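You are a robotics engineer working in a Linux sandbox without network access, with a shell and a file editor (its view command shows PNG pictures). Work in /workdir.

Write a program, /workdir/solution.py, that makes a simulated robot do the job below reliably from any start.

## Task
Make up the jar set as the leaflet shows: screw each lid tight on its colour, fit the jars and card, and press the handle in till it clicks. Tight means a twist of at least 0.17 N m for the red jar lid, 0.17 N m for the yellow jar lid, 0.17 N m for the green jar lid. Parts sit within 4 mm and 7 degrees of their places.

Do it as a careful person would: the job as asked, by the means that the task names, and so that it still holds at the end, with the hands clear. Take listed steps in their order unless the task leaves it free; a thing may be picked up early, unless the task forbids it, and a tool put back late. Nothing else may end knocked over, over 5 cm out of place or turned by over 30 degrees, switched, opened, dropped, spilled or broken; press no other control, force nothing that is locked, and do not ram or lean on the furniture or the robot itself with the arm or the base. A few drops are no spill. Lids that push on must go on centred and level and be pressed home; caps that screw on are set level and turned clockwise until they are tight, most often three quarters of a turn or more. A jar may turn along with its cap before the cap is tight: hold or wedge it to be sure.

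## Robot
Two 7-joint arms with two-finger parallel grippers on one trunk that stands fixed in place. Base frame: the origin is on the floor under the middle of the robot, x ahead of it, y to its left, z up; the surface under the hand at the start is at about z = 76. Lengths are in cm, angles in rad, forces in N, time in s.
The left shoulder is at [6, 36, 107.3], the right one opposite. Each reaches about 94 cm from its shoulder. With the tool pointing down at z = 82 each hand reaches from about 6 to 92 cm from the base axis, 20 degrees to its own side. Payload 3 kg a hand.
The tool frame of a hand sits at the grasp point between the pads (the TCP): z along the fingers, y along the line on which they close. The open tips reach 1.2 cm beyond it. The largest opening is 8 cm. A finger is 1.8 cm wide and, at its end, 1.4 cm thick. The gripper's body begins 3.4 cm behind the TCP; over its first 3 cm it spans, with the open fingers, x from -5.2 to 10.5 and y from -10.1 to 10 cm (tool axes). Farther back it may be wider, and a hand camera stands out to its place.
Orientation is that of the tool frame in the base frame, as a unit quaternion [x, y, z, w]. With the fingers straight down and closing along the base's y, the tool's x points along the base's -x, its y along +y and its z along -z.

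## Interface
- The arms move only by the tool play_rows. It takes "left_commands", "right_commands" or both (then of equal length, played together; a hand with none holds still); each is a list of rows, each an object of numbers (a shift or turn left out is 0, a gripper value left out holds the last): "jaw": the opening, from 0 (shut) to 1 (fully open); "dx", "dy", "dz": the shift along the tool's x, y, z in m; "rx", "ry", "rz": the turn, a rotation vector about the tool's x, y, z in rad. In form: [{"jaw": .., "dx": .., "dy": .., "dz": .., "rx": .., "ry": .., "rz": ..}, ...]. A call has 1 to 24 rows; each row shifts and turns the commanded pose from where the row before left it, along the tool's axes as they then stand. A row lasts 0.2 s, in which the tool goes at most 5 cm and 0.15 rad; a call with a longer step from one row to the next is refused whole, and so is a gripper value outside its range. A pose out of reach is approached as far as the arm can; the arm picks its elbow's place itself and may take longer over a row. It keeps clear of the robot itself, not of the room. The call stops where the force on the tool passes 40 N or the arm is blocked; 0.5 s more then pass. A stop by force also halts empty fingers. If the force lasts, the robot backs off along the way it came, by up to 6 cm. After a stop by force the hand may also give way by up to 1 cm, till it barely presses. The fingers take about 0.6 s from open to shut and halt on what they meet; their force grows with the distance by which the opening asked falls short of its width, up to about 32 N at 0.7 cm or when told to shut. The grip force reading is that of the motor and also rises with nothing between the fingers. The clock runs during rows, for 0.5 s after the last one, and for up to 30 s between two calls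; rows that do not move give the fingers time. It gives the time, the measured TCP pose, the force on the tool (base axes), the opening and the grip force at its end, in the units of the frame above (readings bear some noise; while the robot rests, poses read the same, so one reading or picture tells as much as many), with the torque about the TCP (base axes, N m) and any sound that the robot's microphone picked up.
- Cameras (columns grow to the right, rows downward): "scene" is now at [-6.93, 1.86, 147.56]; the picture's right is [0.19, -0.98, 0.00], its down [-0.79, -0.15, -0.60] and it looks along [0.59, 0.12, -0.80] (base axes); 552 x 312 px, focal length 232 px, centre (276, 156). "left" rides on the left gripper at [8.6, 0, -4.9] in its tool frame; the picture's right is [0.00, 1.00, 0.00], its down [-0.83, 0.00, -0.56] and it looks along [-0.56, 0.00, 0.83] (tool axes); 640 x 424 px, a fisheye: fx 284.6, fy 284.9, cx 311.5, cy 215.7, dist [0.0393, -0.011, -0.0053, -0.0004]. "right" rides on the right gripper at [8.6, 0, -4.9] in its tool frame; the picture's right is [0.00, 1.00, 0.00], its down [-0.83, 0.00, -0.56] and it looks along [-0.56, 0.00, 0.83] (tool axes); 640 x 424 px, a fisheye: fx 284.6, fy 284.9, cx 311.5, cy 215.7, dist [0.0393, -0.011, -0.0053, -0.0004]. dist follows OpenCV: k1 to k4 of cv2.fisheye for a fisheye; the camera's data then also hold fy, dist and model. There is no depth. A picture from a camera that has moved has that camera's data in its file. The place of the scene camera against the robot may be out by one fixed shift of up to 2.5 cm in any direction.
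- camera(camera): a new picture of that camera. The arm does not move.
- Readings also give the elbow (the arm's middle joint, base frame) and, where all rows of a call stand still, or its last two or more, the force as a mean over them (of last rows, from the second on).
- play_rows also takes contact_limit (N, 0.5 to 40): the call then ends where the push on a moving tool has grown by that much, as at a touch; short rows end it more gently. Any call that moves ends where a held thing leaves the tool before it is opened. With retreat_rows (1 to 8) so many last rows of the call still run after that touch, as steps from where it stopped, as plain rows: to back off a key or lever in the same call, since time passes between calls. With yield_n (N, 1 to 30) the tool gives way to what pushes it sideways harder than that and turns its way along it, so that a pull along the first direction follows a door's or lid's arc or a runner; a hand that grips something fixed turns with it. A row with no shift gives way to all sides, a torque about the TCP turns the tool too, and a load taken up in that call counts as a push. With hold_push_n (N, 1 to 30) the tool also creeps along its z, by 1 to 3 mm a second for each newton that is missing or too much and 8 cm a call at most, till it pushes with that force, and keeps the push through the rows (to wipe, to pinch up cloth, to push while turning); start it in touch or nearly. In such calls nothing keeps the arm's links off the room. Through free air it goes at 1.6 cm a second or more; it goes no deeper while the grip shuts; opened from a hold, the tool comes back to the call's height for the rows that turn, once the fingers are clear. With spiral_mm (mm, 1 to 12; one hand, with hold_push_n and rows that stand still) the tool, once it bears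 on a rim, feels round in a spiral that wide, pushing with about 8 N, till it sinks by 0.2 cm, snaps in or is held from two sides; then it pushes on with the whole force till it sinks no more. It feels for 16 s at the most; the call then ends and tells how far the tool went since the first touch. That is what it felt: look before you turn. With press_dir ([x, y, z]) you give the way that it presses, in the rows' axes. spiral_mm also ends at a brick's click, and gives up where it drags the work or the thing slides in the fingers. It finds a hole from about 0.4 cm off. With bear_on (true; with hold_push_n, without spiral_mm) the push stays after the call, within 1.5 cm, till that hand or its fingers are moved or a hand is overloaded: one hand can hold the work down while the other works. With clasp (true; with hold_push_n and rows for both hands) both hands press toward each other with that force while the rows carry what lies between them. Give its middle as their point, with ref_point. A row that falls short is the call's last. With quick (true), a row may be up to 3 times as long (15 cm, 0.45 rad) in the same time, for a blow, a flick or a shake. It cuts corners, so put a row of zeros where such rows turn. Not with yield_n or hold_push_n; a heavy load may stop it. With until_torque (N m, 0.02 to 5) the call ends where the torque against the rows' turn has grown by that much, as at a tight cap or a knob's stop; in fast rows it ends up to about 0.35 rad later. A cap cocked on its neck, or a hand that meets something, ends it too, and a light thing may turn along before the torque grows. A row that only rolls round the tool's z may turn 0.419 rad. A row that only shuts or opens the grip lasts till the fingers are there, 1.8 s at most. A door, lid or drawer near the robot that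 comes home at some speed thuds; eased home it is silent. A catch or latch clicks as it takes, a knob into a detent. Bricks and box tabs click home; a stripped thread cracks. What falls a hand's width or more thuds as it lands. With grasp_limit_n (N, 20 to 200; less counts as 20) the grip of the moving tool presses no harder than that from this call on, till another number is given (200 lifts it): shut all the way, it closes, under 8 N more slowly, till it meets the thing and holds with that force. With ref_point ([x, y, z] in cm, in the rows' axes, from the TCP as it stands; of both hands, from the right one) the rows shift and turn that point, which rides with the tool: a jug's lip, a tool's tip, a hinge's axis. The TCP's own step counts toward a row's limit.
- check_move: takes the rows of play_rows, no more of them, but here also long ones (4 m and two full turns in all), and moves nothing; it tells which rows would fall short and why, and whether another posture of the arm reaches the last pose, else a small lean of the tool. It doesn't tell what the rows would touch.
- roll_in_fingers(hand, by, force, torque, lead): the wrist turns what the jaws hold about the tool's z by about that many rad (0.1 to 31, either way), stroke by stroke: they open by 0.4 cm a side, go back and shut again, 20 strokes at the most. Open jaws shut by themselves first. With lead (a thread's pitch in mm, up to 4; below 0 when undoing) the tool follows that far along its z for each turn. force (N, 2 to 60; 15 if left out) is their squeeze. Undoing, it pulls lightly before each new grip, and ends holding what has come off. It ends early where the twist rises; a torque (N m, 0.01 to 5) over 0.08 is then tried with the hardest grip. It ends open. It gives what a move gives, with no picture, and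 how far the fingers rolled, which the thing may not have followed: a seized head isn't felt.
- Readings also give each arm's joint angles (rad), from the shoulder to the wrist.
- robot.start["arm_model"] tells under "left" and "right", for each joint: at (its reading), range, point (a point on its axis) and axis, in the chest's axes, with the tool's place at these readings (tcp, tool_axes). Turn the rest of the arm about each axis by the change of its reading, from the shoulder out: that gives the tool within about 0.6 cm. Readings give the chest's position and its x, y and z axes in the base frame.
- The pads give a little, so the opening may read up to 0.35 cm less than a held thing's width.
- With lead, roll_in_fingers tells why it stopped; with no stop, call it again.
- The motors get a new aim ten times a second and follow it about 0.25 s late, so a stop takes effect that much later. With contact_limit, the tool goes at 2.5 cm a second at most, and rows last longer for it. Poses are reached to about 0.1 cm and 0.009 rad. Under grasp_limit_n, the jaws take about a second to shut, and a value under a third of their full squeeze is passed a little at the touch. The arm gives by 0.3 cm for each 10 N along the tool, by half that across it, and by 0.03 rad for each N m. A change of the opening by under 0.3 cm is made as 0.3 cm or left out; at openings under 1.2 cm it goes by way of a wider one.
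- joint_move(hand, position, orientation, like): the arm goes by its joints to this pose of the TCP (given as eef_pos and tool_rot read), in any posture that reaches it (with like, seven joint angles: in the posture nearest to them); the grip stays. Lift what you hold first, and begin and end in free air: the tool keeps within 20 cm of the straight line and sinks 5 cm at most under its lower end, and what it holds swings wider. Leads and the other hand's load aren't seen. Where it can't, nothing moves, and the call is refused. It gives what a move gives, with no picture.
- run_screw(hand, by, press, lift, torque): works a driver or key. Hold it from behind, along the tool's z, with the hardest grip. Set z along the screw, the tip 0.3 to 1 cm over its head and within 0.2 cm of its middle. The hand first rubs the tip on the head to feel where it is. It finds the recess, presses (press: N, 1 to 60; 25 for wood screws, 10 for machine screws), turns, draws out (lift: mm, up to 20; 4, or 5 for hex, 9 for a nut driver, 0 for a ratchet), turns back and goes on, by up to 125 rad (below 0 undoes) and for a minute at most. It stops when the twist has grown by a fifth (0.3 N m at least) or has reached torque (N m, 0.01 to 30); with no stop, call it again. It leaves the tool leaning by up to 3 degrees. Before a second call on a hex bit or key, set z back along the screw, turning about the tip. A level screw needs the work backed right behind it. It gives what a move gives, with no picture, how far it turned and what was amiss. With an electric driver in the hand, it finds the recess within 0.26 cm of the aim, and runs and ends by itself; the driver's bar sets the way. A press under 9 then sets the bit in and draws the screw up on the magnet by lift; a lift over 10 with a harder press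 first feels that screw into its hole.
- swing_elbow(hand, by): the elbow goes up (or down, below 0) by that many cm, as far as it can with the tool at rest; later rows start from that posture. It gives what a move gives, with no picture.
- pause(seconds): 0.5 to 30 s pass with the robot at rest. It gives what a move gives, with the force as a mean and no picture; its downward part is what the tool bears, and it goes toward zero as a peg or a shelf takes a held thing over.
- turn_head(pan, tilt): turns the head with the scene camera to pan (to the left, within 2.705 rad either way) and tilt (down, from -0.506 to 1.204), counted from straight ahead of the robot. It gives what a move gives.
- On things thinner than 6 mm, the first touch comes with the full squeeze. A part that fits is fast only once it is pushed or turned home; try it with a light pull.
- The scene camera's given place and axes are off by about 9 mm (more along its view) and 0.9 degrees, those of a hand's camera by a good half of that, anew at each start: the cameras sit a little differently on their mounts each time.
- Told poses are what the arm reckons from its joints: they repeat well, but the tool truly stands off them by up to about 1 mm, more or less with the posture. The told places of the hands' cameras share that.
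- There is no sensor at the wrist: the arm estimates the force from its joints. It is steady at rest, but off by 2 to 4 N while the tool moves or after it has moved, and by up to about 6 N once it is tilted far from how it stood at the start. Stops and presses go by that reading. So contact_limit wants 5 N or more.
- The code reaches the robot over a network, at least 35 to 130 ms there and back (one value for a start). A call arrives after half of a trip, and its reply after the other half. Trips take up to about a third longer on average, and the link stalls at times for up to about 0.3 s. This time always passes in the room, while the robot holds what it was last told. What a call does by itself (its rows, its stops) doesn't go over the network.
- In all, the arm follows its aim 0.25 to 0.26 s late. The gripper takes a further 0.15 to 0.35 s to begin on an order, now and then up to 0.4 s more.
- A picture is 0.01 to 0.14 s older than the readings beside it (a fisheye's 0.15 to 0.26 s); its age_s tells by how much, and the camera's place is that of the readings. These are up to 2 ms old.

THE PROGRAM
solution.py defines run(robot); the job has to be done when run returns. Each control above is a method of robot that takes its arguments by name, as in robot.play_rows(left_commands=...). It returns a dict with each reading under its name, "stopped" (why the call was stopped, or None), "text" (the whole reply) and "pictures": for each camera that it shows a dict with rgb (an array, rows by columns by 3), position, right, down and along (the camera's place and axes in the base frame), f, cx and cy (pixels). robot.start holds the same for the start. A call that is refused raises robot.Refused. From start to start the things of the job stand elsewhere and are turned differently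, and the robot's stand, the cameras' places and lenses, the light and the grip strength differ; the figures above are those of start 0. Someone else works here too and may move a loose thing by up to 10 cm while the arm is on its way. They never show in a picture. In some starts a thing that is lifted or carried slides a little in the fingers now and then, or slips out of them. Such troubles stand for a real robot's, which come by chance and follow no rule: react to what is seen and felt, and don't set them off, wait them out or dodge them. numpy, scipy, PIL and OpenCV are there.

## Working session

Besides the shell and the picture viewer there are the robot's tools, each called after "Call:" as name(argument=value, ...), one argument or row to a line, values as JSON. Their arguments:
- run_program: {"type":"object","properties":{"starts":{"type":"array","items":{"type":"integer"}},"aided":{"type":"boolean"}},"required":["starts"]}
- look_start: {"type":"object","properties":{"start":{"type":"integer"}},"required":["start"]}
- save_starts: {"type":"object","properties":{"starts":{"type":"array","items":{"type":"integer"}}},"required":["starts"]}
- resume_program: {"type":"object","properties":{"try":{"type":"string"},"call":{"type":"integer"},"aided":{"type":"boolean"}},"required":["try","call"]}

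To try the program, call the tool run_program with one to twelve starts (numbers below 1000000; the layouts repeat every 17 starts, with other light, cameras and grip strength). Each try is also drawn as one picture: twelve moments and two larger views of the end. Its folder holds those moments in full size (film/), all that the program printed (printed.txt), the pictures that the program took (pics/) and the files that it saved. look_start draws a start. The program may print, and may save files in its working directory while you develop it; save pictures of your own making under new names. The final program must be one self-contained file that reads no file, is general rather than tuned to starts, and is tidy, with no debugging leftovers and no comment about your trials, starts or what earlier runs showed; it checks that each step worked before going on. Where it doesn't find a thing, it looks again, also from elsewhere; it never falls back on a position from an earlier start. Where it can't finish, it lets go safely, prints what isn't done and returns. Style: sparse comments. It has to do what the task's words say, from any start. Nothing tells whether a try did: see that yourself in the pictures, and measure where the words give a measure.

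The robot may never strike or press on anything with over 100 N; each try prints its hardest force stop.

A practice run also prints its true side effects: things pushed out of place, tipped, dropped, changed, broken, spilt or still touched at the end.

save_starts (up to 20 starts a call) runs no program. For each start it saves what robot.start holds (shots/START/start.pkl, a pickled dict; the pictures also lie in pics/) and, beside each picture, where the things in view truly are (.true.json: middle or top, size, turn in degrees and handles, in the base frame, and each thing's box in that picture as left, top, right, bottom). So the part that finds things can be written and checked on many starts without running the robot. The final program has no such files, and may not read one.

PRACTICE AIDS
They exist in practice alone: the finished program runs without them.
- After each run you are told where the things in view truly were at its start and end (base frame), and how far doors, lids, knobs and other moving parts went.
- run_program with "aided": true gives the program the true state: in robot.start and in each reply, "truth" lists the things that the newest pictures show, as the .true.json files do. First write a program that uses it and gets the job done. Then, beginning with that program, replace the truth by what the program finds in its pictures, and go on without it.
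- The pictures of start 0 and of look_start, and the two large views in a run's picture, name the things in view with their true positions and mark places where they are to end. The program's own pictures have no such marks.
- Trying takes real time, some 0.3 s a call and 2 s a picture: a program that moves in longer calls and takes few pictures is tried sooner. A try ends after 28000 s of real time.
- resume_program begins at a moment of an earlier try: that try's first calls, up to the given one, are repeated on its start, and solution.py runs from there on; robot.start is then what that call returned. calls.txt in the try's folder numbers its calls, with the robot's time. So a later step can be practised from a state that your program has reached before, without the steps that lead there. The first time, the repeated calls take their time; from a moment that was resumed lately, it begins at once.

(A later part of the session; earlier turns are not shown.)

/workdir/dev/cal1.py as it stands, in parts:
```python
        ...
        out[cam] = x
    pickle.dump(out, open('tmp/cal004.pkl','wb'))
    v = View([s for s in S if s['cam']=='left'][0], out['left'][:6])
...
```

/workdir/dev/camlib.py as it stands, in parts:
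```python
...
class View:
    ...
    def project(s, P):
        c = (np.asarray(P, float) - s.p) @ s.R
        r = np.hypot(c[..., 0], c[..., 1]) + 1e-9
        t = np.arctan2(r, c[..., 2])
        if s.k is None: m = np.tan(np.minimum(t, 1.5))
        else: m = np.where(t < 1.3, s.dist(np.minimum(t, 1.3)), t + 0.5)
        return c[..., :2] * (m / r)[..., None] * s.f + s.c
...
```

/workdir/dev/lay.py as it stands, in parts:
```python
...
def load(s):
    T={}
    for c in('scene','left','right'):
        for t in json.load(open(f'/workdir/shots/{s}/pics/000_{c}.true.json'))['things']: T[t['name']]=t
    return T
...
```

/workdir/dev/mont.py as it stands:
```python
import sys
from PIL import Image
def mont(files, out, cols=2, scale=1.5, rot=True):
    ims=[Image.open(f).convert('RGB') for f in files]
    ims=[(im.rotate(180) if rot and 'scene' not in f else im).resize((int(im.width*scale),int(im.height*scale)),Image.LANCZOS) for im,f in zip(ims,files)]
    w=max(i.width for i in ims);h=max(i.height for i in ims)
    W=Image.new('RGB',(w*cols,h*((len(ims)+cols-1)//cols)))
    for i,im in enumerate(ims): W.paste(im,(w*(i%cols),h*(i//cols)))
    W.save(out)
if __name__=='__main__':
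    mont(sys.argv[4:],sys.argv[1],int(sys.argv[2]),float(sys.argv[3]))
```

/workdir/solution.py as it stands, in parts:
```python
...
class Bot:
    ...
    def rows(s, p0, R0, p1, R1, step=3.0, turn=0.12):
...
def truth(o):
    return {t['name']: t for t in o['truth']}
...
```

Call:
run_program(
  starts=[0],
  aided=true,
)

```text
start 0: the program ran to its end; ended at 38 s after 33 calls; force stops 0; side effects: none; picture: runs/014_start0/film.png
truly, at the start (base frame, cm): wooden jar carrier middle [53.3, 7.9, 78.4], turned -90.0 degrees; red sweet jar middle [52.3, 28.0, 80.5], turned -107.0 degrees; yellow sweet jar middle [42.7, 1.1, 80.5], turned 119.0 degrees; green sweet jar middle [36.5, 39.6, 80.5], turned -97.0 degrees; whale card middle [59.8, -13.1, 79.7], turned -90.0 degrees; red jar lid middle [52.0, -12.6, 77.7], turned 91.0 degrees; yellow jar lid middle [41.6, 9.5, 77.7], turned 118.0 degrees; green jar lid middle [34.5, -5.5, 77.4], turned 179.0 degrees; carrying handle middle [51.3, -24.6, 83.8], turned 0.0 degrees; gift with a red bow middle [76.0, 35.7, 85.9], turned -89.0 degrees; handle holder middle [51.3, -24.6, 77.9], turned 0.0 degrees; slotted block middle [59.8, -13.1, 77.7], turned -90.0 degrees; beige work board middle [50.3, 7.9, 76.4], turned -90.0 degrees; leaflet middle [76.5, -0.9, 89.3], turned -89.0 degrees; maroon gift middle [76.1, 35.9, 79.2], turned -91.0 degrees
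truly, at the end (base frame, cm): wooden jar carrier middle [53.3, 7.9, 78.4], turned -90.0 degrees; red sweet jar middle [52.3, 28.0, 80.5], turned -107.0 degrees; yellow sweet jar middle [42.7, 1.1, 80.5], turned 119.0 degrees; green sweet jar middle [36.5, 39.6, 80.5], turned -97.0 degrees; whale card middle [59.8, -13.1, 79.7], turned -90.0 degrees; red jar lid middle [52.0, -12.6, 77.7], turned 91.0 degrees; yellow jar lid middle [41.6, 9.5, 77.7], turned 118.0 degrees; green jar lid middle [34.5, -5.5, 77.4], turned 179.0 degrees; carrying handle middle [51.3, -24.6, 83.8], turned 0.0 degrees; slotted block middle [59.8, -13.1, 77.7], turned -90.0 degrees; handle holder middle [51.3, -24.6, 77.9], turned 0.0 degrees; beige work board middle [50.3, 7.9, 76.4], turned -90.0 degrees; leaflet middle [76.5, -0.9, 89.3], turned -89.0 degrees; gift with a red bow middle [76.0, 35.7, 85.9], turned -89.0 degrees
 0.1 cm and 0.541 rad; another posture of the arm reaches the last pose)
{'stopped': None, 'right hand would fall short': 'row 1 (row 1: the arm would meet the other arm; short by 2.0 cm and 0.0 rad; no clear posture reaches the last pose from here; it does with the tool turned by [0.192, 0.192, 0.0] rad about the base axes)', 'truth': [{'name': 'wooden jar carrier', 'centre': [53.3, 7.9, 78.4], 'size': [24.4, 8.5, 3.0], 'yaw': -90.0, 'tilt': 0, 'foot_top_z': [76.9, 79.9]}, {'name': 'red sweet jar', 'centre': [52.3, 28.0, 80.5], 'size': [5.1, 5.1, 7.3], 'yaw': -107.0, 'tilt': 0, 'foot_top_z': [76.9, 84.2]}, {'name': 'yellow sweet jar', 'centre': [42.7, 1.1, 80.5], 'size': [5.1, 5.1, 7.3], 'yaw': 119.0, 'tilt': 0, 'foot_top_z': [76.9, 84.2]}, {'name': 'green sweet jar', 'centre': [36.5, 39.6, 80.5], 'size': [5.1, 5.1, 7.3], 'yaw': -97.0, 'tilt': 0, 'foot_top_z': [76.9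, 84.2]}, {'name': 'whale card', 'centre': [59.8, -13.1, 79.7], 'size': [6.0, 0.2, 4.6], 'yaw': -90.0, 'tilt': 0, 'foot_top_z': [77.4, 82.0]}, {'name': 'red jar lid', 'centre': [52.0, -12.6, 77.7], 'size': [5.1, 5.0, 1.6], 'yaw': 91.0, 'tilt': 0, 'foot_top_z': [76.9, 78.5]}, {'name': 'yellow jar lid', 'centre': [41.6, 9.5, 77.7], 'size': [5.1, 5.0, 1.6], 'yaw': 118.0, 'tilt': 0, 'foot_top_z': [76.9, 78.5]}, {'name': 'green jar lid', 'centre': [34.5, -5.5, 77.4], 'size': [5.1, 5.0, 1.6], 'yaw': 179.0, 'tilt': 14, 'foot_top_z': [76.0, 78.8]}, {'name': 'carrying handle', 'centre': [51.3, -24.6, 83.8], 'size': [23.0, 1.8, 12.8], 'yaw': 0.0, 'tilt': 0, 'foot_top_z': [77.4, 90.2]}, {'name': 'slotted block', 'centre': [59.8, -13.1, 77.7], 'size': [8.0, 4.0, 1.7], 'yaw': -90.0, 'tilt': 0, 'foot_top_z': [76.9, 78.6]}, {'name': 'handle holder', 'centre': [51.3, -24.6, 77.9], 'size': [25.0, 5.0, 2.1], 'yaw': 0.0, 'tilt': 0, 'foot_top_z': [76.9, 79.0]}, {'name': 'beige work board', 'centre': [50.3, 7.9, 76.4], 'size': [74.0, 29.0, 0.9], 'yaw': -90.0, 'tilt': 0, 'foot_top_z': [76.0, 76.9]}, {'name': 'leaflet', 'centre': [76.5, -0.9, 89.3], 'size': [42.0, 19.3, 26.5], 'yaw': -89.0, 'tilt': 0, 'foot_top_z': [76.0, 102.5]}, {'name': 'gift with a red bow', 'centre': [76.0, 35.7, 85.9], 'size': [14.0, 18.1, 7.1], 'yaw': -89.0, 'tilt': 0, 'foot_top_z': [82.4, 89.5]}], 'pictures': {}}
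right hand would fall short: row 1 (row 1: the arm would meet the other arm; short by 2.0 cm and 0.0 rad; no clear posture reaches the last pose from here; it does with the tool turned by [0.192, 0.192, 0.0] rad about the base axes)
```

```bash
cd /workdir; cut -c1-260 runs/014_start0/printed.txt | grep -v "^left_\|^right_"; ls runs/014_start0/pics/*.png | tr '\n' ' '; python3 - <<'E'
import pickle,numpy as np,cv2
S=pickle.load(open('runs/014_start0/snaps.pkl','rb'))
ims=[cv2.resize(s['rgb'][::-1,::-1][20:380,110:530],None,fx=1.5,fy=1.5,interpolation=cv2.INTER_CUBIC) for s in S[:6]]
cv2.imwrite('tmp/a.png',np.vstack([np.hstack(ims[:3]),np.hstack(ims[3:6])])[...,::-1])
E
```

```text
 t 7.5 left [48.12, 8.94, 108.08] [0.625, 0.624, -0.33, 0.334] F [0.1, 0.9, -1.4] T [-0.16, 0.07, 0.09] w 8.01 0.0 stop None
time_s: 16.9
right joints allow a turn about the tool's z of: [4.712, -1.047]
chest position: [0.0, 0.0, 107.3]
chest axes: [[1.0, 0.0, 0.0], [0.0, 1.0, 0.0], [0.0, 0.0, 1.0]]
head pan, tilt: [0.194, 0.929]
{'stopped': None, 'every row is in reach': '', 'truth': [{'name': 'wooden jar carrier', 'centre': [53.3, 7.9, 78.4], 'size': [24.4, 8.5, 3.0], 'yaw': -90.0, 'tilt': 0, 'foot_top_z': [76.9, 79.9]}, {'name': 'red sweet jar', 'centre': [52.3, 28.0, 80.5], 'size':
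every row is in reach
{'stopped': None, 'right hand would fall short': 'row 2, 3 (row 2: the arm is stretched; short by 11.8 cm and 0.0 rad; another posture of the arm reaches the last pose)', 'truth': [{'name': 'wooden jar carrier', 'centre': [53.3, 7.9, 78.4], 'size': [24.4, 8.5,
right hand would fall short: row 2, 3 (row 2: the arm is stretched; short by 11.8 cm and 0.0 rad; another posture of the arm reaches the last pose)
{'stopped': None, 'right hand would fall short': 'row 2, 3 (row 2: joint 2, 7 at its end (1 is at the shoulder); short by 0.1 cm and 0.541 rad; another posture of the arm reaches the last pose)', 'truth': [{'name': 'wooden jar carrier', 'centre': [53.3, 7.9, 7
right hand would fall short: row 2, 3 (row 2: joint 2, 7 at its end (1 is at the shoulder); short by 0.1 cm and 0.541 rad; another posture of the arm reaches the last pose)
{'stopped': None, 'right hand would fall short': 'row 1 (row 1: the arm would meet the other arm; short by 2.0 cm and 0.0 rad; no clear posture reaches the last pose from here; it does with the tool turned by [0.192, 0.192, 0.0] rad about the base axes)', 'tru
right hand would fall short: row 1 (row 1: the arm would meet the other arm; short by 2.0 cm and 0.0 rad; no clear posture reaches the last pose from here; it does with the tool turned by [0.192, 0.192, 0.0] rad about the base axes)
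runs/014_start0/pics/000_left.png runs/014_start0/pics/000_right.png runs/014_start0/pics/000_scene.png runs/014_start0/pics/006_left.png runs/014_start0/pics/009_left.png runs/014_start0/pics/011_left.png runs/014_start0/pics/013_left.png runs/014_start0/pics/016_left.png runs/014_start0/pics/020_left.png runs/014_start0/pics/022_left.png runs/014_start0/pics/023_right.png runs/014_start0/pics/025_right.png runs/014_start0/pics/027_right.png runs/014_start0/pics/030_right.png runs/014_start0/pics/032_right.png 
```

View /workdir/tmp/a.png

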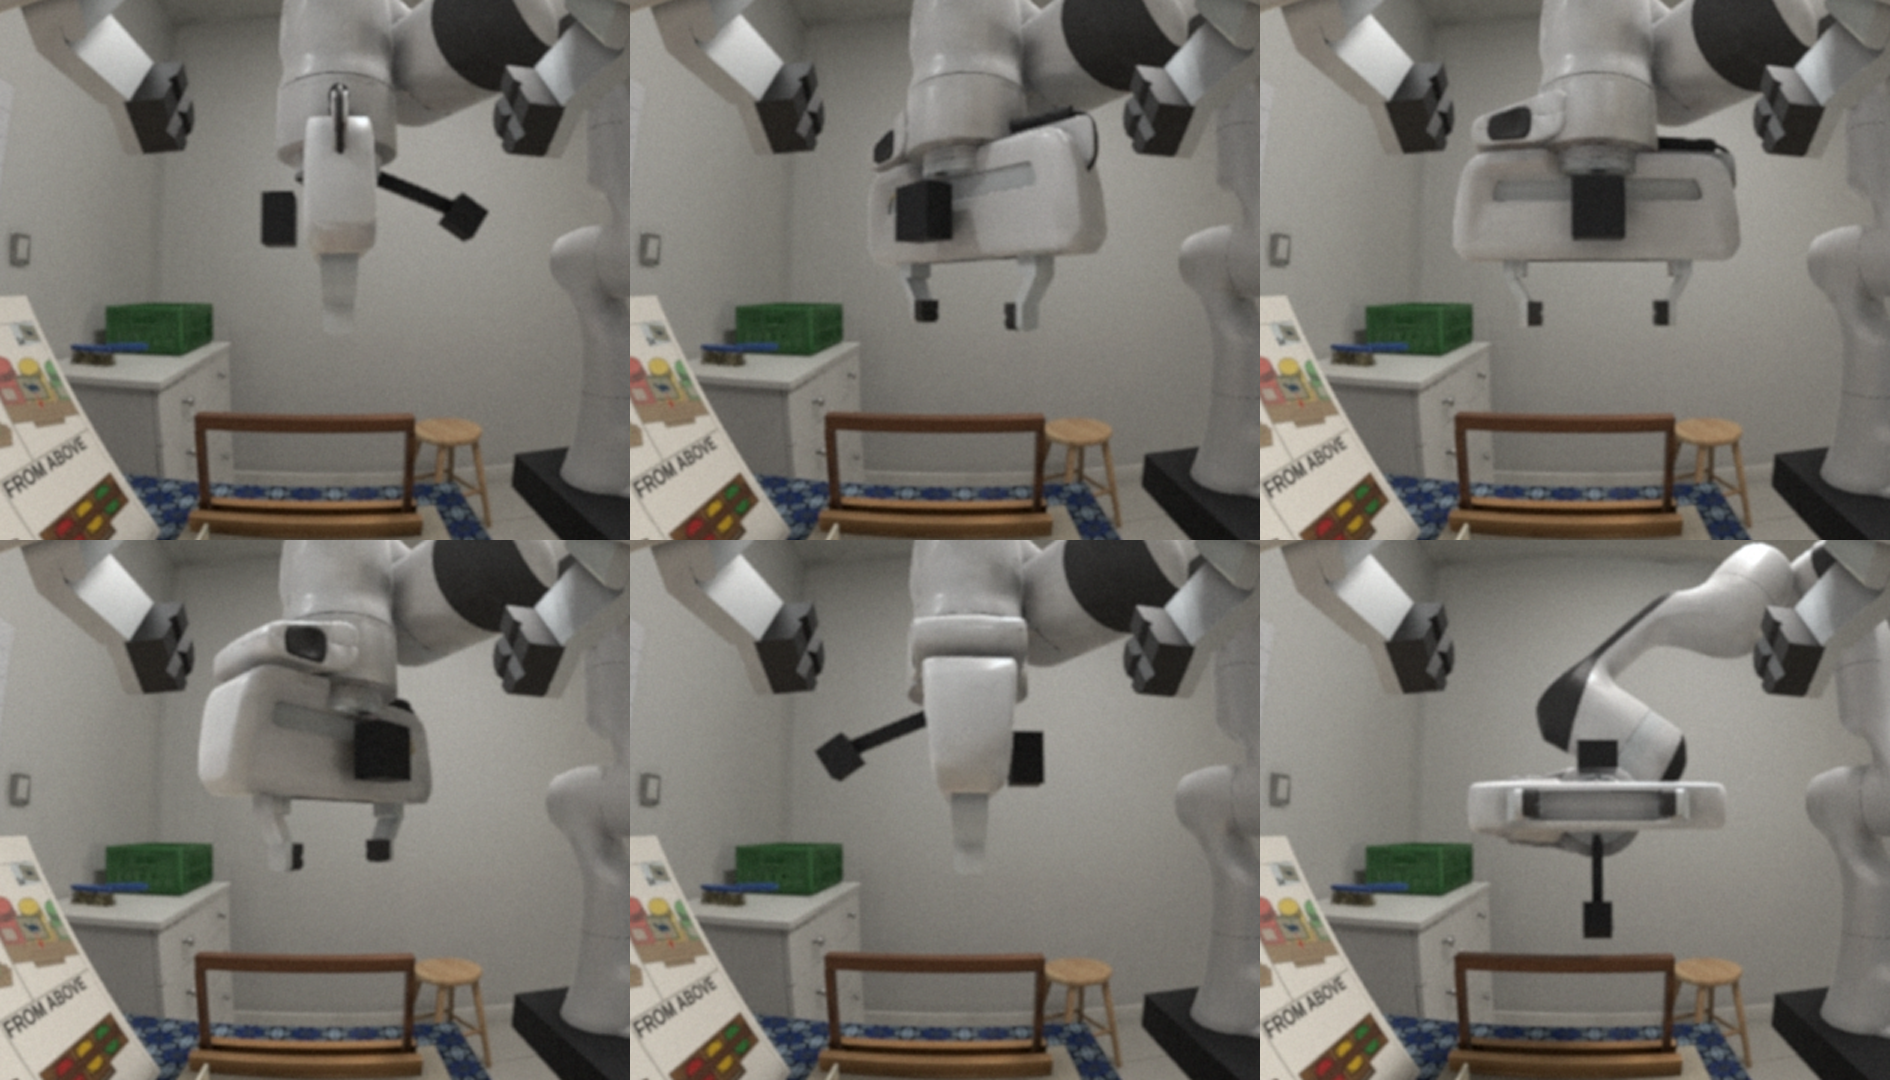

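```bash
cd /workdir; cat > tmp/m.py <<'E'
import sys; sys.path.insert(0,'dev')
from camlib import *
S=pickle.load(open('runs/014_start0/snaps.pkl','rb'))
fix=pickle.load(open('tmp/cal004.pkl','rb'))['left'][:6]
def plane(s,ax,off,ur,vr,res=0.04):
    v=View(s,fix); st=s['state']; p=np.array(st['right_eef_pos']); R=Rot.from_quat(st['right_tool_rot']).as_matrix()
    us=np.arange(ur[0],ur[1],res); vs=np.arange(vr[0],vr[1],res)
    L=np.zeros((len(vs),len(us),3)); L[...,ax[0]]=us[None]; L[...,ax[1]]=vs[:,None]; L[...,3-ax[0]-ax[1]]=off
    uv=v.project(L@R.T+p).astype(np.float32)
    im=cv2.remap(v.rgb,uv[...,0],uv[...,1],cv2.INTER_CUBIC); im=np.clip(im*1.3,0,255).astype(np.uint8)
    for u in range(int(ur[0]),int(ur[1])+1):
        c=int((u-ur[0])/res); im[:,c:c+1]=im[:,c:c+1]*0.7+np.array([80 if u%5==0 else 0,0,60 if u%5 else 0])
        if u%2==0: cv2.putText(im,str(u),(c-6,12),0,0.4,(255,0,0))
    for u in range(int(vr[0]),int(vr[1])+1):
        c=int((u-vr[0])/res); im[c:c+1]=im[c:c+1]*0.7+np.array([80 if u%5==0 else 0,0,60 if u%5 else 0])
        if u%2==0: cv2.putText(im,str(u),(0,c+4),0,0.4,(255,0,0))
    return im
a=plane(S[0],(0,2),0,(-12,13),(-20,3)); b=plane(S[2],(1,2),0,(-12,13),(-20,3)); c=plane(S[5],(1,0),-4.0,(-12,13),(-10,13))
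cv2.imwrite('tmp/a.png',np.hstack([a,b,c])[...,::-1])
E
python3 tmp/m.py
```

```text
(no output)
```

View /workdir/tmp/a.png

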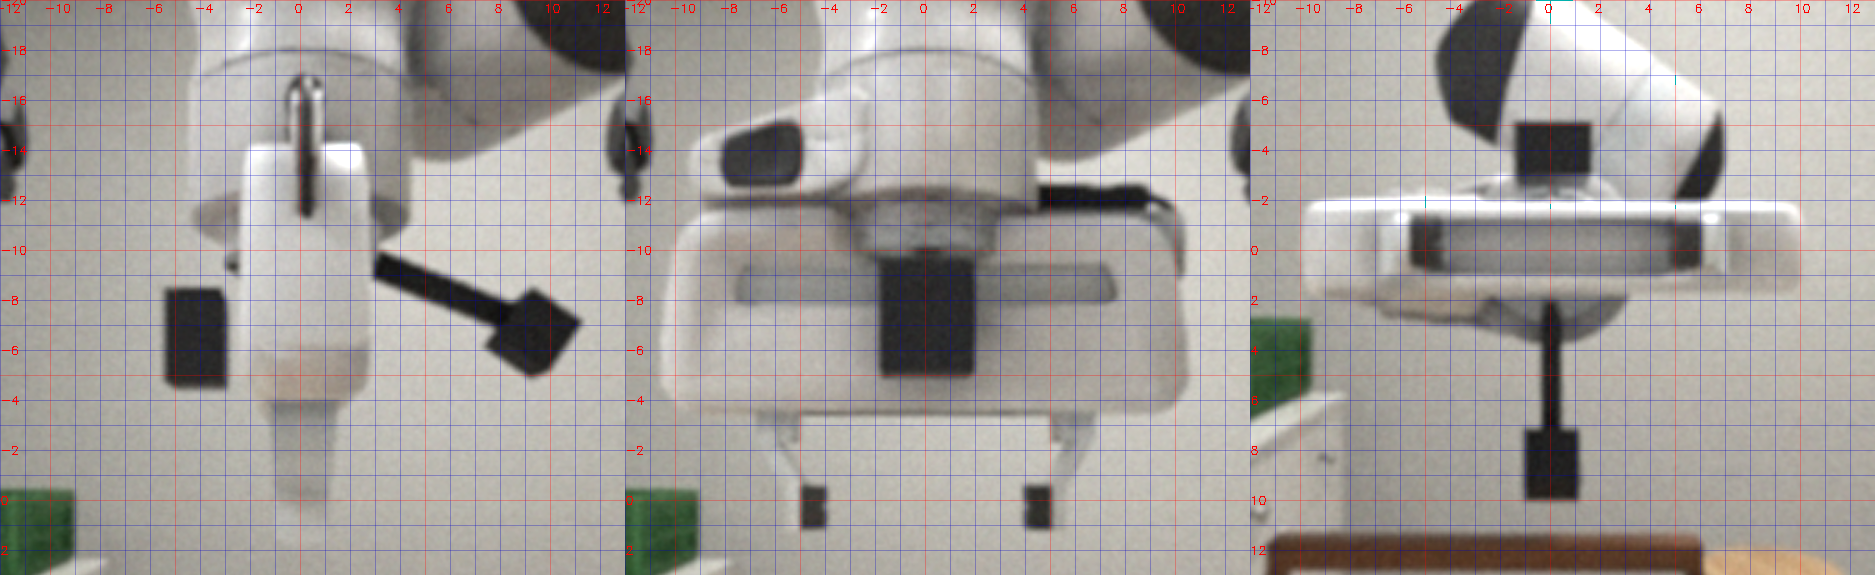

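```bash
cd /workdir; mkdir -p src; cat > src/a_geom.py <<'E'
"""Make up the jar set: jars into the carrier, lids screwed on, card fitted, handle pressed home.

Lengths are in cm and poses are 4 x 4 matrices in the base frame.
"""
import itertools
import math

import cv2
import numpy as np
from scipy.spatial.transform import Rotation

TABLE = 76.0
BOARD_TOP = TABLE + 0.9
BOARD_HALF = np.array([14.5, 37.0])
COLOURS = ('red', 'yellow', 'green')


class Trouble(Exception):
    """A step did not work out."""


# ---------------------------------------------------------------- poses

def shift(x=0.0, y=0.0, z=0.0):
    pose = np.eye(4)
    pose[:3, 3] = x, y, z
    return pose


def motion(v):
    """Poses from rows of (shift, rotation vector)."""
    v = np.asarray(v, float)
    pose = np.zeros(v.shape[:-1] + (4, 4))
    pose[..., :3, :3] = Rotation.from_rotvec(v[..., 3:].reshape(-1, 3)).as_matrix().reshape(v.shape[:-1] + (3, 3))
    pose[..., :3, 3] = v[..., :3]
    pose[..., 3, 3] = 1
    return pose


def spin(axis, degrees):
    v = np.zeros(6)
    v[3 + 'xyz'.index(axis)] = math.radians(degrees)
    return motion(v)


def rotvec(pose):
    return Rotation.from_matrix(pose[..., :3, :3]).as_rotvec()


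def inv(pose):
    return np.linalg.inv(pose)


def turned(pose, vectors):
    return np.asarray(vectors, float) @ np.swapaxes(pose[..., :3, :3], -1, -2)


def moved(pose, points):
    return turned(pose, points) + (pose[..., None, :3, 3] if pose.ndim > 2 else pose[:3, 3])


def yaw_of(pose):
    return np.degrees(np.arctan2(pose[..., 1, 0] - pose[..., 0, 1], pose[..., 0, 0] + pose[..., 1, 1]))


def tilt_of(pose):
    return np.degrees(np.arccos(np.clip(pose[..., 2, 2], -1, 1)))


def wrap(degrees, period=360.0):
    return (degrees + period / 2) % period - period / 2


def flat(x, y, z, yaw=0.0):
    return shift(x, y, z) @ spin('z', yaw)


def apart(a, b):
    return np.linalg.norm(a[..., :3, 3] - b[..., :3, 3], axis=-1)


DOWN = spin('y', 180)
E
cat > dev/gather.py <<'E'

class Arm:
    def __init__(self, job, name):
        self.job, self.name = job, name
        self.side = 1 if name == 'left' else -1
        self.shoulder = np.array([6, 36 * self.side, 107.3])
    def pose(self):
        r = self.job.reading
        T = shift(*r[self.name + '_eef_pos']); T[:3, :3] = Rotation.from_quat(r[self.name + '_tool_rot']).as_matrix()
        return T
    def heading(self, pose):
        d = pose[..., :2, 3] - self.shoulder[:2]
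        mid = np.degrees(np.arctan2(d[..., 1], d[..., 0])) - 45 * self.side
        return mid + wrap(yaw_of(pose @ DOWN) - mid)
    def line(self, a, b, step=3.5):
        ya, yb = self.heading(a), self.heading(b)
        sa, sb = rotvec(spin('z', -ya) @ a @ DOWN), rotvec(spin('z', -yb) @ b @ DOWN)
        n = math.ceil(max(apart(a, b) / step, math.hypot(math.radians(yb - ya), np.linalg.norm(sb - sa)) / 0.13, 1))
        return [flat(*(a[:3, 3] + t * (b[:3, 3] - a[:3, 3])), ya + t * (yb - ya)) @ motion([0, 0, 0, *(sa + t * (sb - sa))]) @ DOWN for t in np.arange(1, n + 1) / n]
    def go(self, b):
        a = self.pose(); rows = []
        for p in self.line(a, b):
            d = inv(a) @ p; a = p
            rows.append(dict(zip(('dx', 'dy', 'dz', 'rx', 'ry', 'rz'), map(float, [*(d[:3, 3] / 100), *rotvec(d)]))))
        for i in range(0, len(rows), 24):
            self.job.reading = o = self.job.robot.play_rows(**{self.name + '_commands': rows[i:i + 24]})
            if o['stopped']: print('STOP', o['stopped'])
        print(self.name, np.round(b[:3, 3], 1), 'err %.2f %.2f' % (apart(self.pose(), b), np.degrees(np.linalg.norm(rotvec(inv(b) @ self.pose())))), np.round(o[self.name + '_joint angles'], 2), 'est7 %.2f' % math.radians(self.side * (self.heading(b) - np.degrees(np.arctan2(*(b[:2, 3] - self.shoulder[:2])[::-1])))))
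    def near(self, x, y, z, yaw, far=76):
        d = np.array([x, y]) - self.shoulder[:2]; d *= min(1, far / np.linalg.norm(d))
        return flat(*(self.shoulder[:2] + d), z, yaw) @ DOWN

class J: pass
def run(robot):
    j = J(); j.robot = robot; j.reading = robot.start
    T = {t['name']: t for t in robot.start['truth']}
    bx, by = T['beige work board']['centre'][:2]
    L, R = Arm(j, 'left'), Arm(j, 'right')
    print(L.pose()[:3, 3], R.pose()[:3, 3])
    R.go(R.near(38, -42, 110, 0))
    for x, y, z, yaw in ((-4, 12, 102, 75), (-6, 20, 104, 0), (-4, 32, 101, -85), (-3, 24, 97, -160)):
        L.go(L.near(bx + x, by + y, z, yaw)); robot.camera(camera='left')
    L.go(L.near(38, 48, 110, 0))
    for x, y, z, yaw in ((-4, -4, 102, -60), (-6, -10, 104, 0), (-4, -20, 101, 90), (-3, -10, 97, 165)):
        R.go(R.near(bx + x, by + y, z, yaw)); robot.camera(camera='right')
    R.go(R.near(38, -42, 110, 0)); robot.camera(camera='scene')
E
cat > dev/rec.py <<'E'

import pickle as _pk
class Recorder:
    def __init__(s, robot):
        s._r = robot; s.Refused = robot.Refused; s.start = robot.start; s.log = [('start', {}, s.slim(robot.start))]; s.truth = {}
        s.note(robot.start)
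    def note(s, o):
        for t in o.get('truth') or []: s.truth[t['name']] = t
    def slim(s, o):
        o = dict(o); o['pictures'] = {c: {k: v for k, v in p.items() if k != 'rgb'} for c, p in o.get('pictures', {}).items()}
        return o
    def __getattr__(s, name):
        f = getattr(s._r, name)
        def call(**kw):
            try: o = f(**kw)
            except s.Refused as e:
                s.log.append((name, kw, {'refused': str(e), 'pictures': {}})); raise
            s.log.append((name, kw, s.slim(o))); s.note(o)
            return o
        return call
_run = run
REC = None
def run(robot):
    global REC
    REC = Recorder(robot)
    try: _run(REC)
    finally: _pk.dump(REC.log, open('log.pkl', 'wb'))
E
cat src/a_geom.py dev/gather.py dev/rec.py > solution.py
```

```text
(no output)
```

Call:
run_program(
  starts=[1,5,14],
  aided=true,
)

```text
start 1: the program ran to its end; ended at 38 s after 20 calls; force stops 0; side effects: none; picture: runs/015_start1/film.png
truly, at the start (base frame, cm): wooden jar carrier middle [67.8, 21.8, 78.4], turned -179.0 degrees; red sweet jar middle [80.7, 44.9, 80.5], turned 110.0 degrees; yellow sweet jar middle [72.0, 4.4, 80.5], turned 155.0 degrees; green sweet jar middle [82.1, 34.8, 80.5], turned -31.0 degrees; whale card middle [80.0, -10.0, 79.7], turned -90.0 degrees; red jar lid middle [55.1, -13.2, 77.5], turned 148.0 degrees; yellow jar lid middle [58.2, -1.1, 77.7], turned -179.0 degrees; green jar lid middle [54.5, 10.2, 77.4], turned -57.0 degrees; carrying handle middle [71.5, -21.5, 83.8], turned 0.0 degrees; handle holder middle [71.5, -21.5, 77.9], turned 0.0 degrees; slotted block middle [80.0, -10.0, 77.7], turned -90.0 degrees; beige work board middle [70.5, 11.0, 76.4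], turned -90.0 degrees
truly, at the end (base frame, cm): wooden jar carrier middle [67.8, 21.8, 78.4], turned -179.0 degrees; red sweet jar middle [80.7, 44.9, 80.5], turned 110.0 degrees; yellow sweet jar middle [72.0, 4.4, 80.5], turned 155.0 degrees; green sweet jar middle [82.1, 34.8, 80.5], turned -31.0 degrees; whale card middle [80.0, -10.0, 79.7], turned -90.0 degrees; red jar lid middle [55.1, -13.2, 77.5], turned 148.0 degrees; yellow jar lid middle [58.2, -1.1, 77.7], turned -179.0 degrees; green jar lid middle [54.5, 10.2, 77.4], turned -57.0 degrees; carrying handle middle [71.5, -21.5, 83.8], turned 0.0 degrees
[ 48.13  19.52 110.79] [ 61.56 -22.04 106.94]
right [ 38. -42. 110.] err 0.10 0.26 [-0.03 -0.75 -0.14  2.66 -0.09  1.22 -0.1 ] est7 -0.19
left [ 66.5  23.  102. ] err 0.02 0.05 [ 0.12  0.26  0.1   1.86 -0.03  1.02  1.54] est7 1.52
left [ 64.5  31.  104. ] err 0.07 0.26 [-0.06  0.15  0.15  1.96 -0.02  1.03  0.1 ] est7 0.09
left [ 66.5  43.  101. ] err 0.14 0.31 [-0.28  0.24  0.17  1.92 -0.05  0.99 -1.56] est7 -1.60
left [67.5 35.  97. ] err 0.08 0.35 [-0.31  0.33  0.35  1.93 -0.15  0.91 -2.67] est7 -2.78
left [ 38.  48. 110.] err 0.12 0.36 [-0.66 -0.71  0.26  2.62  0.19  1.21 -0.53] est7 -0.36
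right [ 66.5   7.  102. ] err 0.19 0.38 [ 0.41  0.7   0.32  1.22 -0.21  1.26  1.76] est7 1.67
right [ 64.5   1.  104. ] err 0.05 0.49 [ 0.19  0.52  0.48  1.48 -0.24  1.21  0.7 ] est7 0.56
right [ 66.5  -9.  101. ] err 0.05 0.27 [-0.18  0.5   0.71  1.67 -0.36  1.11 -0.93] est7 -1.15
right [67.5  1.  97. ] err 0.03 0.26 [-0.06  0.81  0.85  1.4  -0.63  1.21 -2.02] est7 -2.34
right [ 38. -42. 110.] err 0.14 0.41 [-0.83 -0.87  0.53  2.64  0.42  1.31 -0.57] est7 -0.19

start 5: the program ran to its end; ended at 40 s after 20 calls; force stops 0; side effects: none; picture: runs/015_start5/film.png
truly, at the start (base frame, cm): wooden jar carrier middle [69.9, 17.0, 78.4], turned -5.0 degrees; red sweet jar middle [60.8, 58.9, 78.5], turned -156.0 degrees; yellow sweet jar middle [62.8, 29.3, 80.5], turned 36.0 degrees; green sweet jar middle [76.9, 34.2, 80.5], turned -138.0 degrees; whale card middle [80.0, -5.0, 79.7], turned -90.0 degrees; red jar lid middle [60.0, 5.4, 77.7], turned 175.0 degrees; yellow jar lid middle [68.9, 0.0, 77.7], turned 36.0 degrees; green jar lid middle [54.5, -8.4, 77.4], turned 35.0 degrees; carrying handle middle [71.5, -16.5, 83.8], turned 0.0 degrees; handle holder middle [71.5, -16.5, 77.9], turned 0.0 degrees; slotted block middle [80.0, -5.0, 77.7], turned -90.0 degrees; beige work board middle [70.5, 16.0, 76.4], turned -90.0 degrees
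truly, at the end (base frame, cm): wooden jar carrier middle [69.9, 17.0, 78.4], turned -5.0 degrees; red sweet jar middle [60.8, 58.9, 78.5], turned -156.0 degrees; yellow sweet jar middle [62.8, 29.3, 80.5], turned 36.0 degrees; green sweet jar middle [76.9, 34.2, 80.5], turned -138.0 degrees; whale card middle [80.0, -5.0, 79.7], turned -90.0 degrees; red jar lid middle [60.0, 5.4, 77.7], turned 175.0 degrees; yellow jar lid middle [68.9, 0.0, 77.7], turned 36.0 degrees; green jar lid middle [54.5, -8.4, 77.4], turned 35.0 degrees; carrying handle middle [71.5, -16.5, 83.8], turned 0.0 degrees
[ 57.45  31.84 112.65] [ 63.38 -15.2  104.85]
right [ 38. -42. 110.] err 0.11 0.26 [ 0.02 -0.75 -0.18  2.66 -0.13  1.23 -0.07] est7 -0.19
left [ 66.5  28.  102. ] err 0.08 0.12 [ 0.08  0.23  0.06  1.9  -0.02  1.01  1.46] est7 1.44
left [ 64.5  36.  104. ] err 0.05 0.26 [-0.1   0.14  0.1   1.97 -0.01  1.03  0.01] est7 0.00
left [ 66.5  48.  101. ] err 0.04 0.26 [-0.32  0.26  0.13  1.89 -0.04  0.99 -1.65] est7 -1.68
left [67.5 40.  97. ] err 0.10 0.46 [-0.36  0.32  0.32  1.92 -0.13  0.92 -2.77] est7 -2.86
left [ 38.  48. 110.] err 0.06 0.56 [-0.67 -0.7   0.26  2.62  0.19  1.21 -0.52] est7 -0.36
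right [ 65.5  11.2 102. ] err 0.14 0.26 [ 0.51  0.78  0.28  1.05 -0.2   1.33  1.8 ] est7 1.72
right [ 64.5   6.  104. ] err 0.10 0.28 [ 0.31  0.62  0.44  1.31 -0.26  1.26  0.75] est7 0.62
right [ 66.5  -4.  101. ] err 0.08 0.34 [-0.06  0.57  0.69  1.56 -0.39  1.15 -0.87] est7 -1.08
right [67.5  6.  97. ] err 0.14 0.54 [ 0.1   0.9   0.8   1.21 -0.62  1.28 -2.  ] est7 -2.28
right [ 38. -42. 110.] err 0.13 0.28 [-0.77 -0.85  0.49  2.65  0.38  1.3  -0.54] est7 -0.19

start 14: the program ran to its end; ended at 39 s after 20 calls; force stops 0; side effects: none; picture: runs/015_start14/film.png
truly, at the start (base frame, cm): wooden jar carrier middle [45.7, 18.9, 78.4], turned 89.0 degrees; red sweet jar middle [63.9, 32.6, 80.5], turned 160.0 degrees; yellow sweet jar middle [66.6, 22.4, 80.5], turned 116.0 degrees; green sweet jar middle [67.8, 48.8, 80.5], turned -69.0 degrees; whale card middle [70.0, -5.0, 79.7], turned -90.0 degrees; red jar lid middle [59.6, 11.7, 77.7], turned 18.0 degrees; yellow jar lid middle [56.5, 4.2, 77.7], turned -80.0 degrees; green jar lid middle [53.0, -6.0, 77.7], turned -118.0 degrees; carrying handle middle [61.5, -16.5, 83.8], turned 0.0 degrees; handle holder middle [61.5, -16.5, 77.9], turned 0.0 degrees; gift with a red bow middle [86.0, 45.7, 85.9], turned -89.0 degrees; beige work board middle [60.5, 16.0, 76.4], turned -90.0 degrees; slotted block middle [70.0, -5.0, 77.7], turned -90.0 degrees; leaflet middle [88.0, 12.4, 89.3], turned -91.0 degrees; maroon gift middle [86.1, 45.9, 79.2], turned -91.0 degrees
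truly, at the end (base frame, cm): wooden jar carrier middle [45.7, 18.9, 78.4], turned 89.0 degrees; red sweet jar middle [63.9, 32.6, 80.5], turned 160.0 degrees; yellow sweet jar middle [66.6, 22.4, 80.5], turned 116.0 degrees; green sweet jar middle [67.8, 48.8, 80.5], turned -69.0 degrees; whale card middle [70.0, -5.0, 79.7], turned -90.0 degrees; red jar lid middle [59.6, 11.7, 77.7], turned 18.0 degrees; yellow jar lid middle [56.5, 4.2, 77.7], turned -80.0 degrees; green jar lid middle [53.0, -6.0, 77.7], turned -118.0 degrees; carrying handle middle [61.5, -16.5, 83.8], turned 0.0 degrees
[ 62.04  31.87 111.55] [ 56.07 -16.2  114.1 ]
right [ 38. -42. 110.] err 0.06 0.11 [ 0.05 -0.75 -0.21  2.66 -0.15  1.23 -0.05] est7 -0.19
left [ 56.5  28.  102. ] err 0.08 0.37 [ 0.1  -0.05  0.05  2.27 -0.    0.92  1.47] est7 1.47
left [ 54.5  36.  104. ] err 0.03 0.62 [ 0.09 -0.15 -0.09  2.32 -0.    0.97  0.  ] est7 0.00
left [ 56.5  48.  101. ] err 0.10 0.42 [ 0.04 -0.02 -0.27  2.26 -0.01  0.89 -1.71] est7 -1.72
left [57.5 40.  97. ] err 0.07 0.44 [ 0.1   0.04 -0.18  2.3   0.01  0.81 -2.87] est7 -2.87
left [ 38.  48. 110.] err 0.13 0.41 [-0.36 -0.69  0.01  2.63  0.    1.19 -0.36] est7 -0.36
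right [ 56.5  12.  102. ] err 0.10 0.49 [ 0.46  0.54  0.38  1.48 -0.22  1.17  1.93] est7 1.81
right [ 54.5   6.  104. ] err 0.07 0.62 [ 0.23  0.35  0.54  1.74 -0.19  1.11  0.83] est7 0.71
right [ 56.5  -4.  101. ] err 0.08 0.44 [-0.09  0.27  0.7   1.96 -0.2   0.99 -0.87] est7 -1.01
right [57.5  6.  97. ] err 0.08 0.31 [-0.01  0.62  0.84  1.68 -0.52  1.08 -1.88] est7 -2.20
right [ 38. -42. 110.] err 0.31 0.34 [-0.74 -0.84  0.46  2.66  0.35  1.29 -0.52] est7 -0.19
```

```bash
cd /workdir; sed -i '/^        print(self.name/d; /print(L.pose/d' dev/gather.py; cat src/a_geom.py dev/gather.py dev/rec.py > solution.py; python3 dev/mont.py tmp/a.png 3 1.0 runs/015_start5/pics/0{0[1-9],[1-9]?}_{left,right}.png 2>/dev/null || python3 dev/mont.py tmp/a.png 3 1.0 $(ls runs/015_start5/pics/*.png | grep -v 000_); ls runs/015_start5 runs/015_start5/pics; cat runs/015_start5/calls.txt | cut -c1-100 | head -8
```

```text
runs/015_start5:
calls.txt
film
film.png
log.pkl
pics
printed.txt
solution.py

runs/015_start5/pics:
000_left.json
000_left.png
000_right.json
000_right.png
000_scene.json
000_scene.png
004_left.json
004_left.png
006_left.json
006_left.png
009_left.json
009_left.png
011_left.json
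011_left.png
015_right.json
015_right.png
018_right.json
018_right.png
021_right.json
021_right.png
023_right.json
023_right.png
026_scene.json
026_scene.png
1 2.8 s play_rows
2 5.6 s play_rows
3 5.8 s camera
4 8.6 s play_rows
5 8.7 s camera
6 11.8 s play_rows
7 11.9 s camera
8 14.8 s play_rows
```

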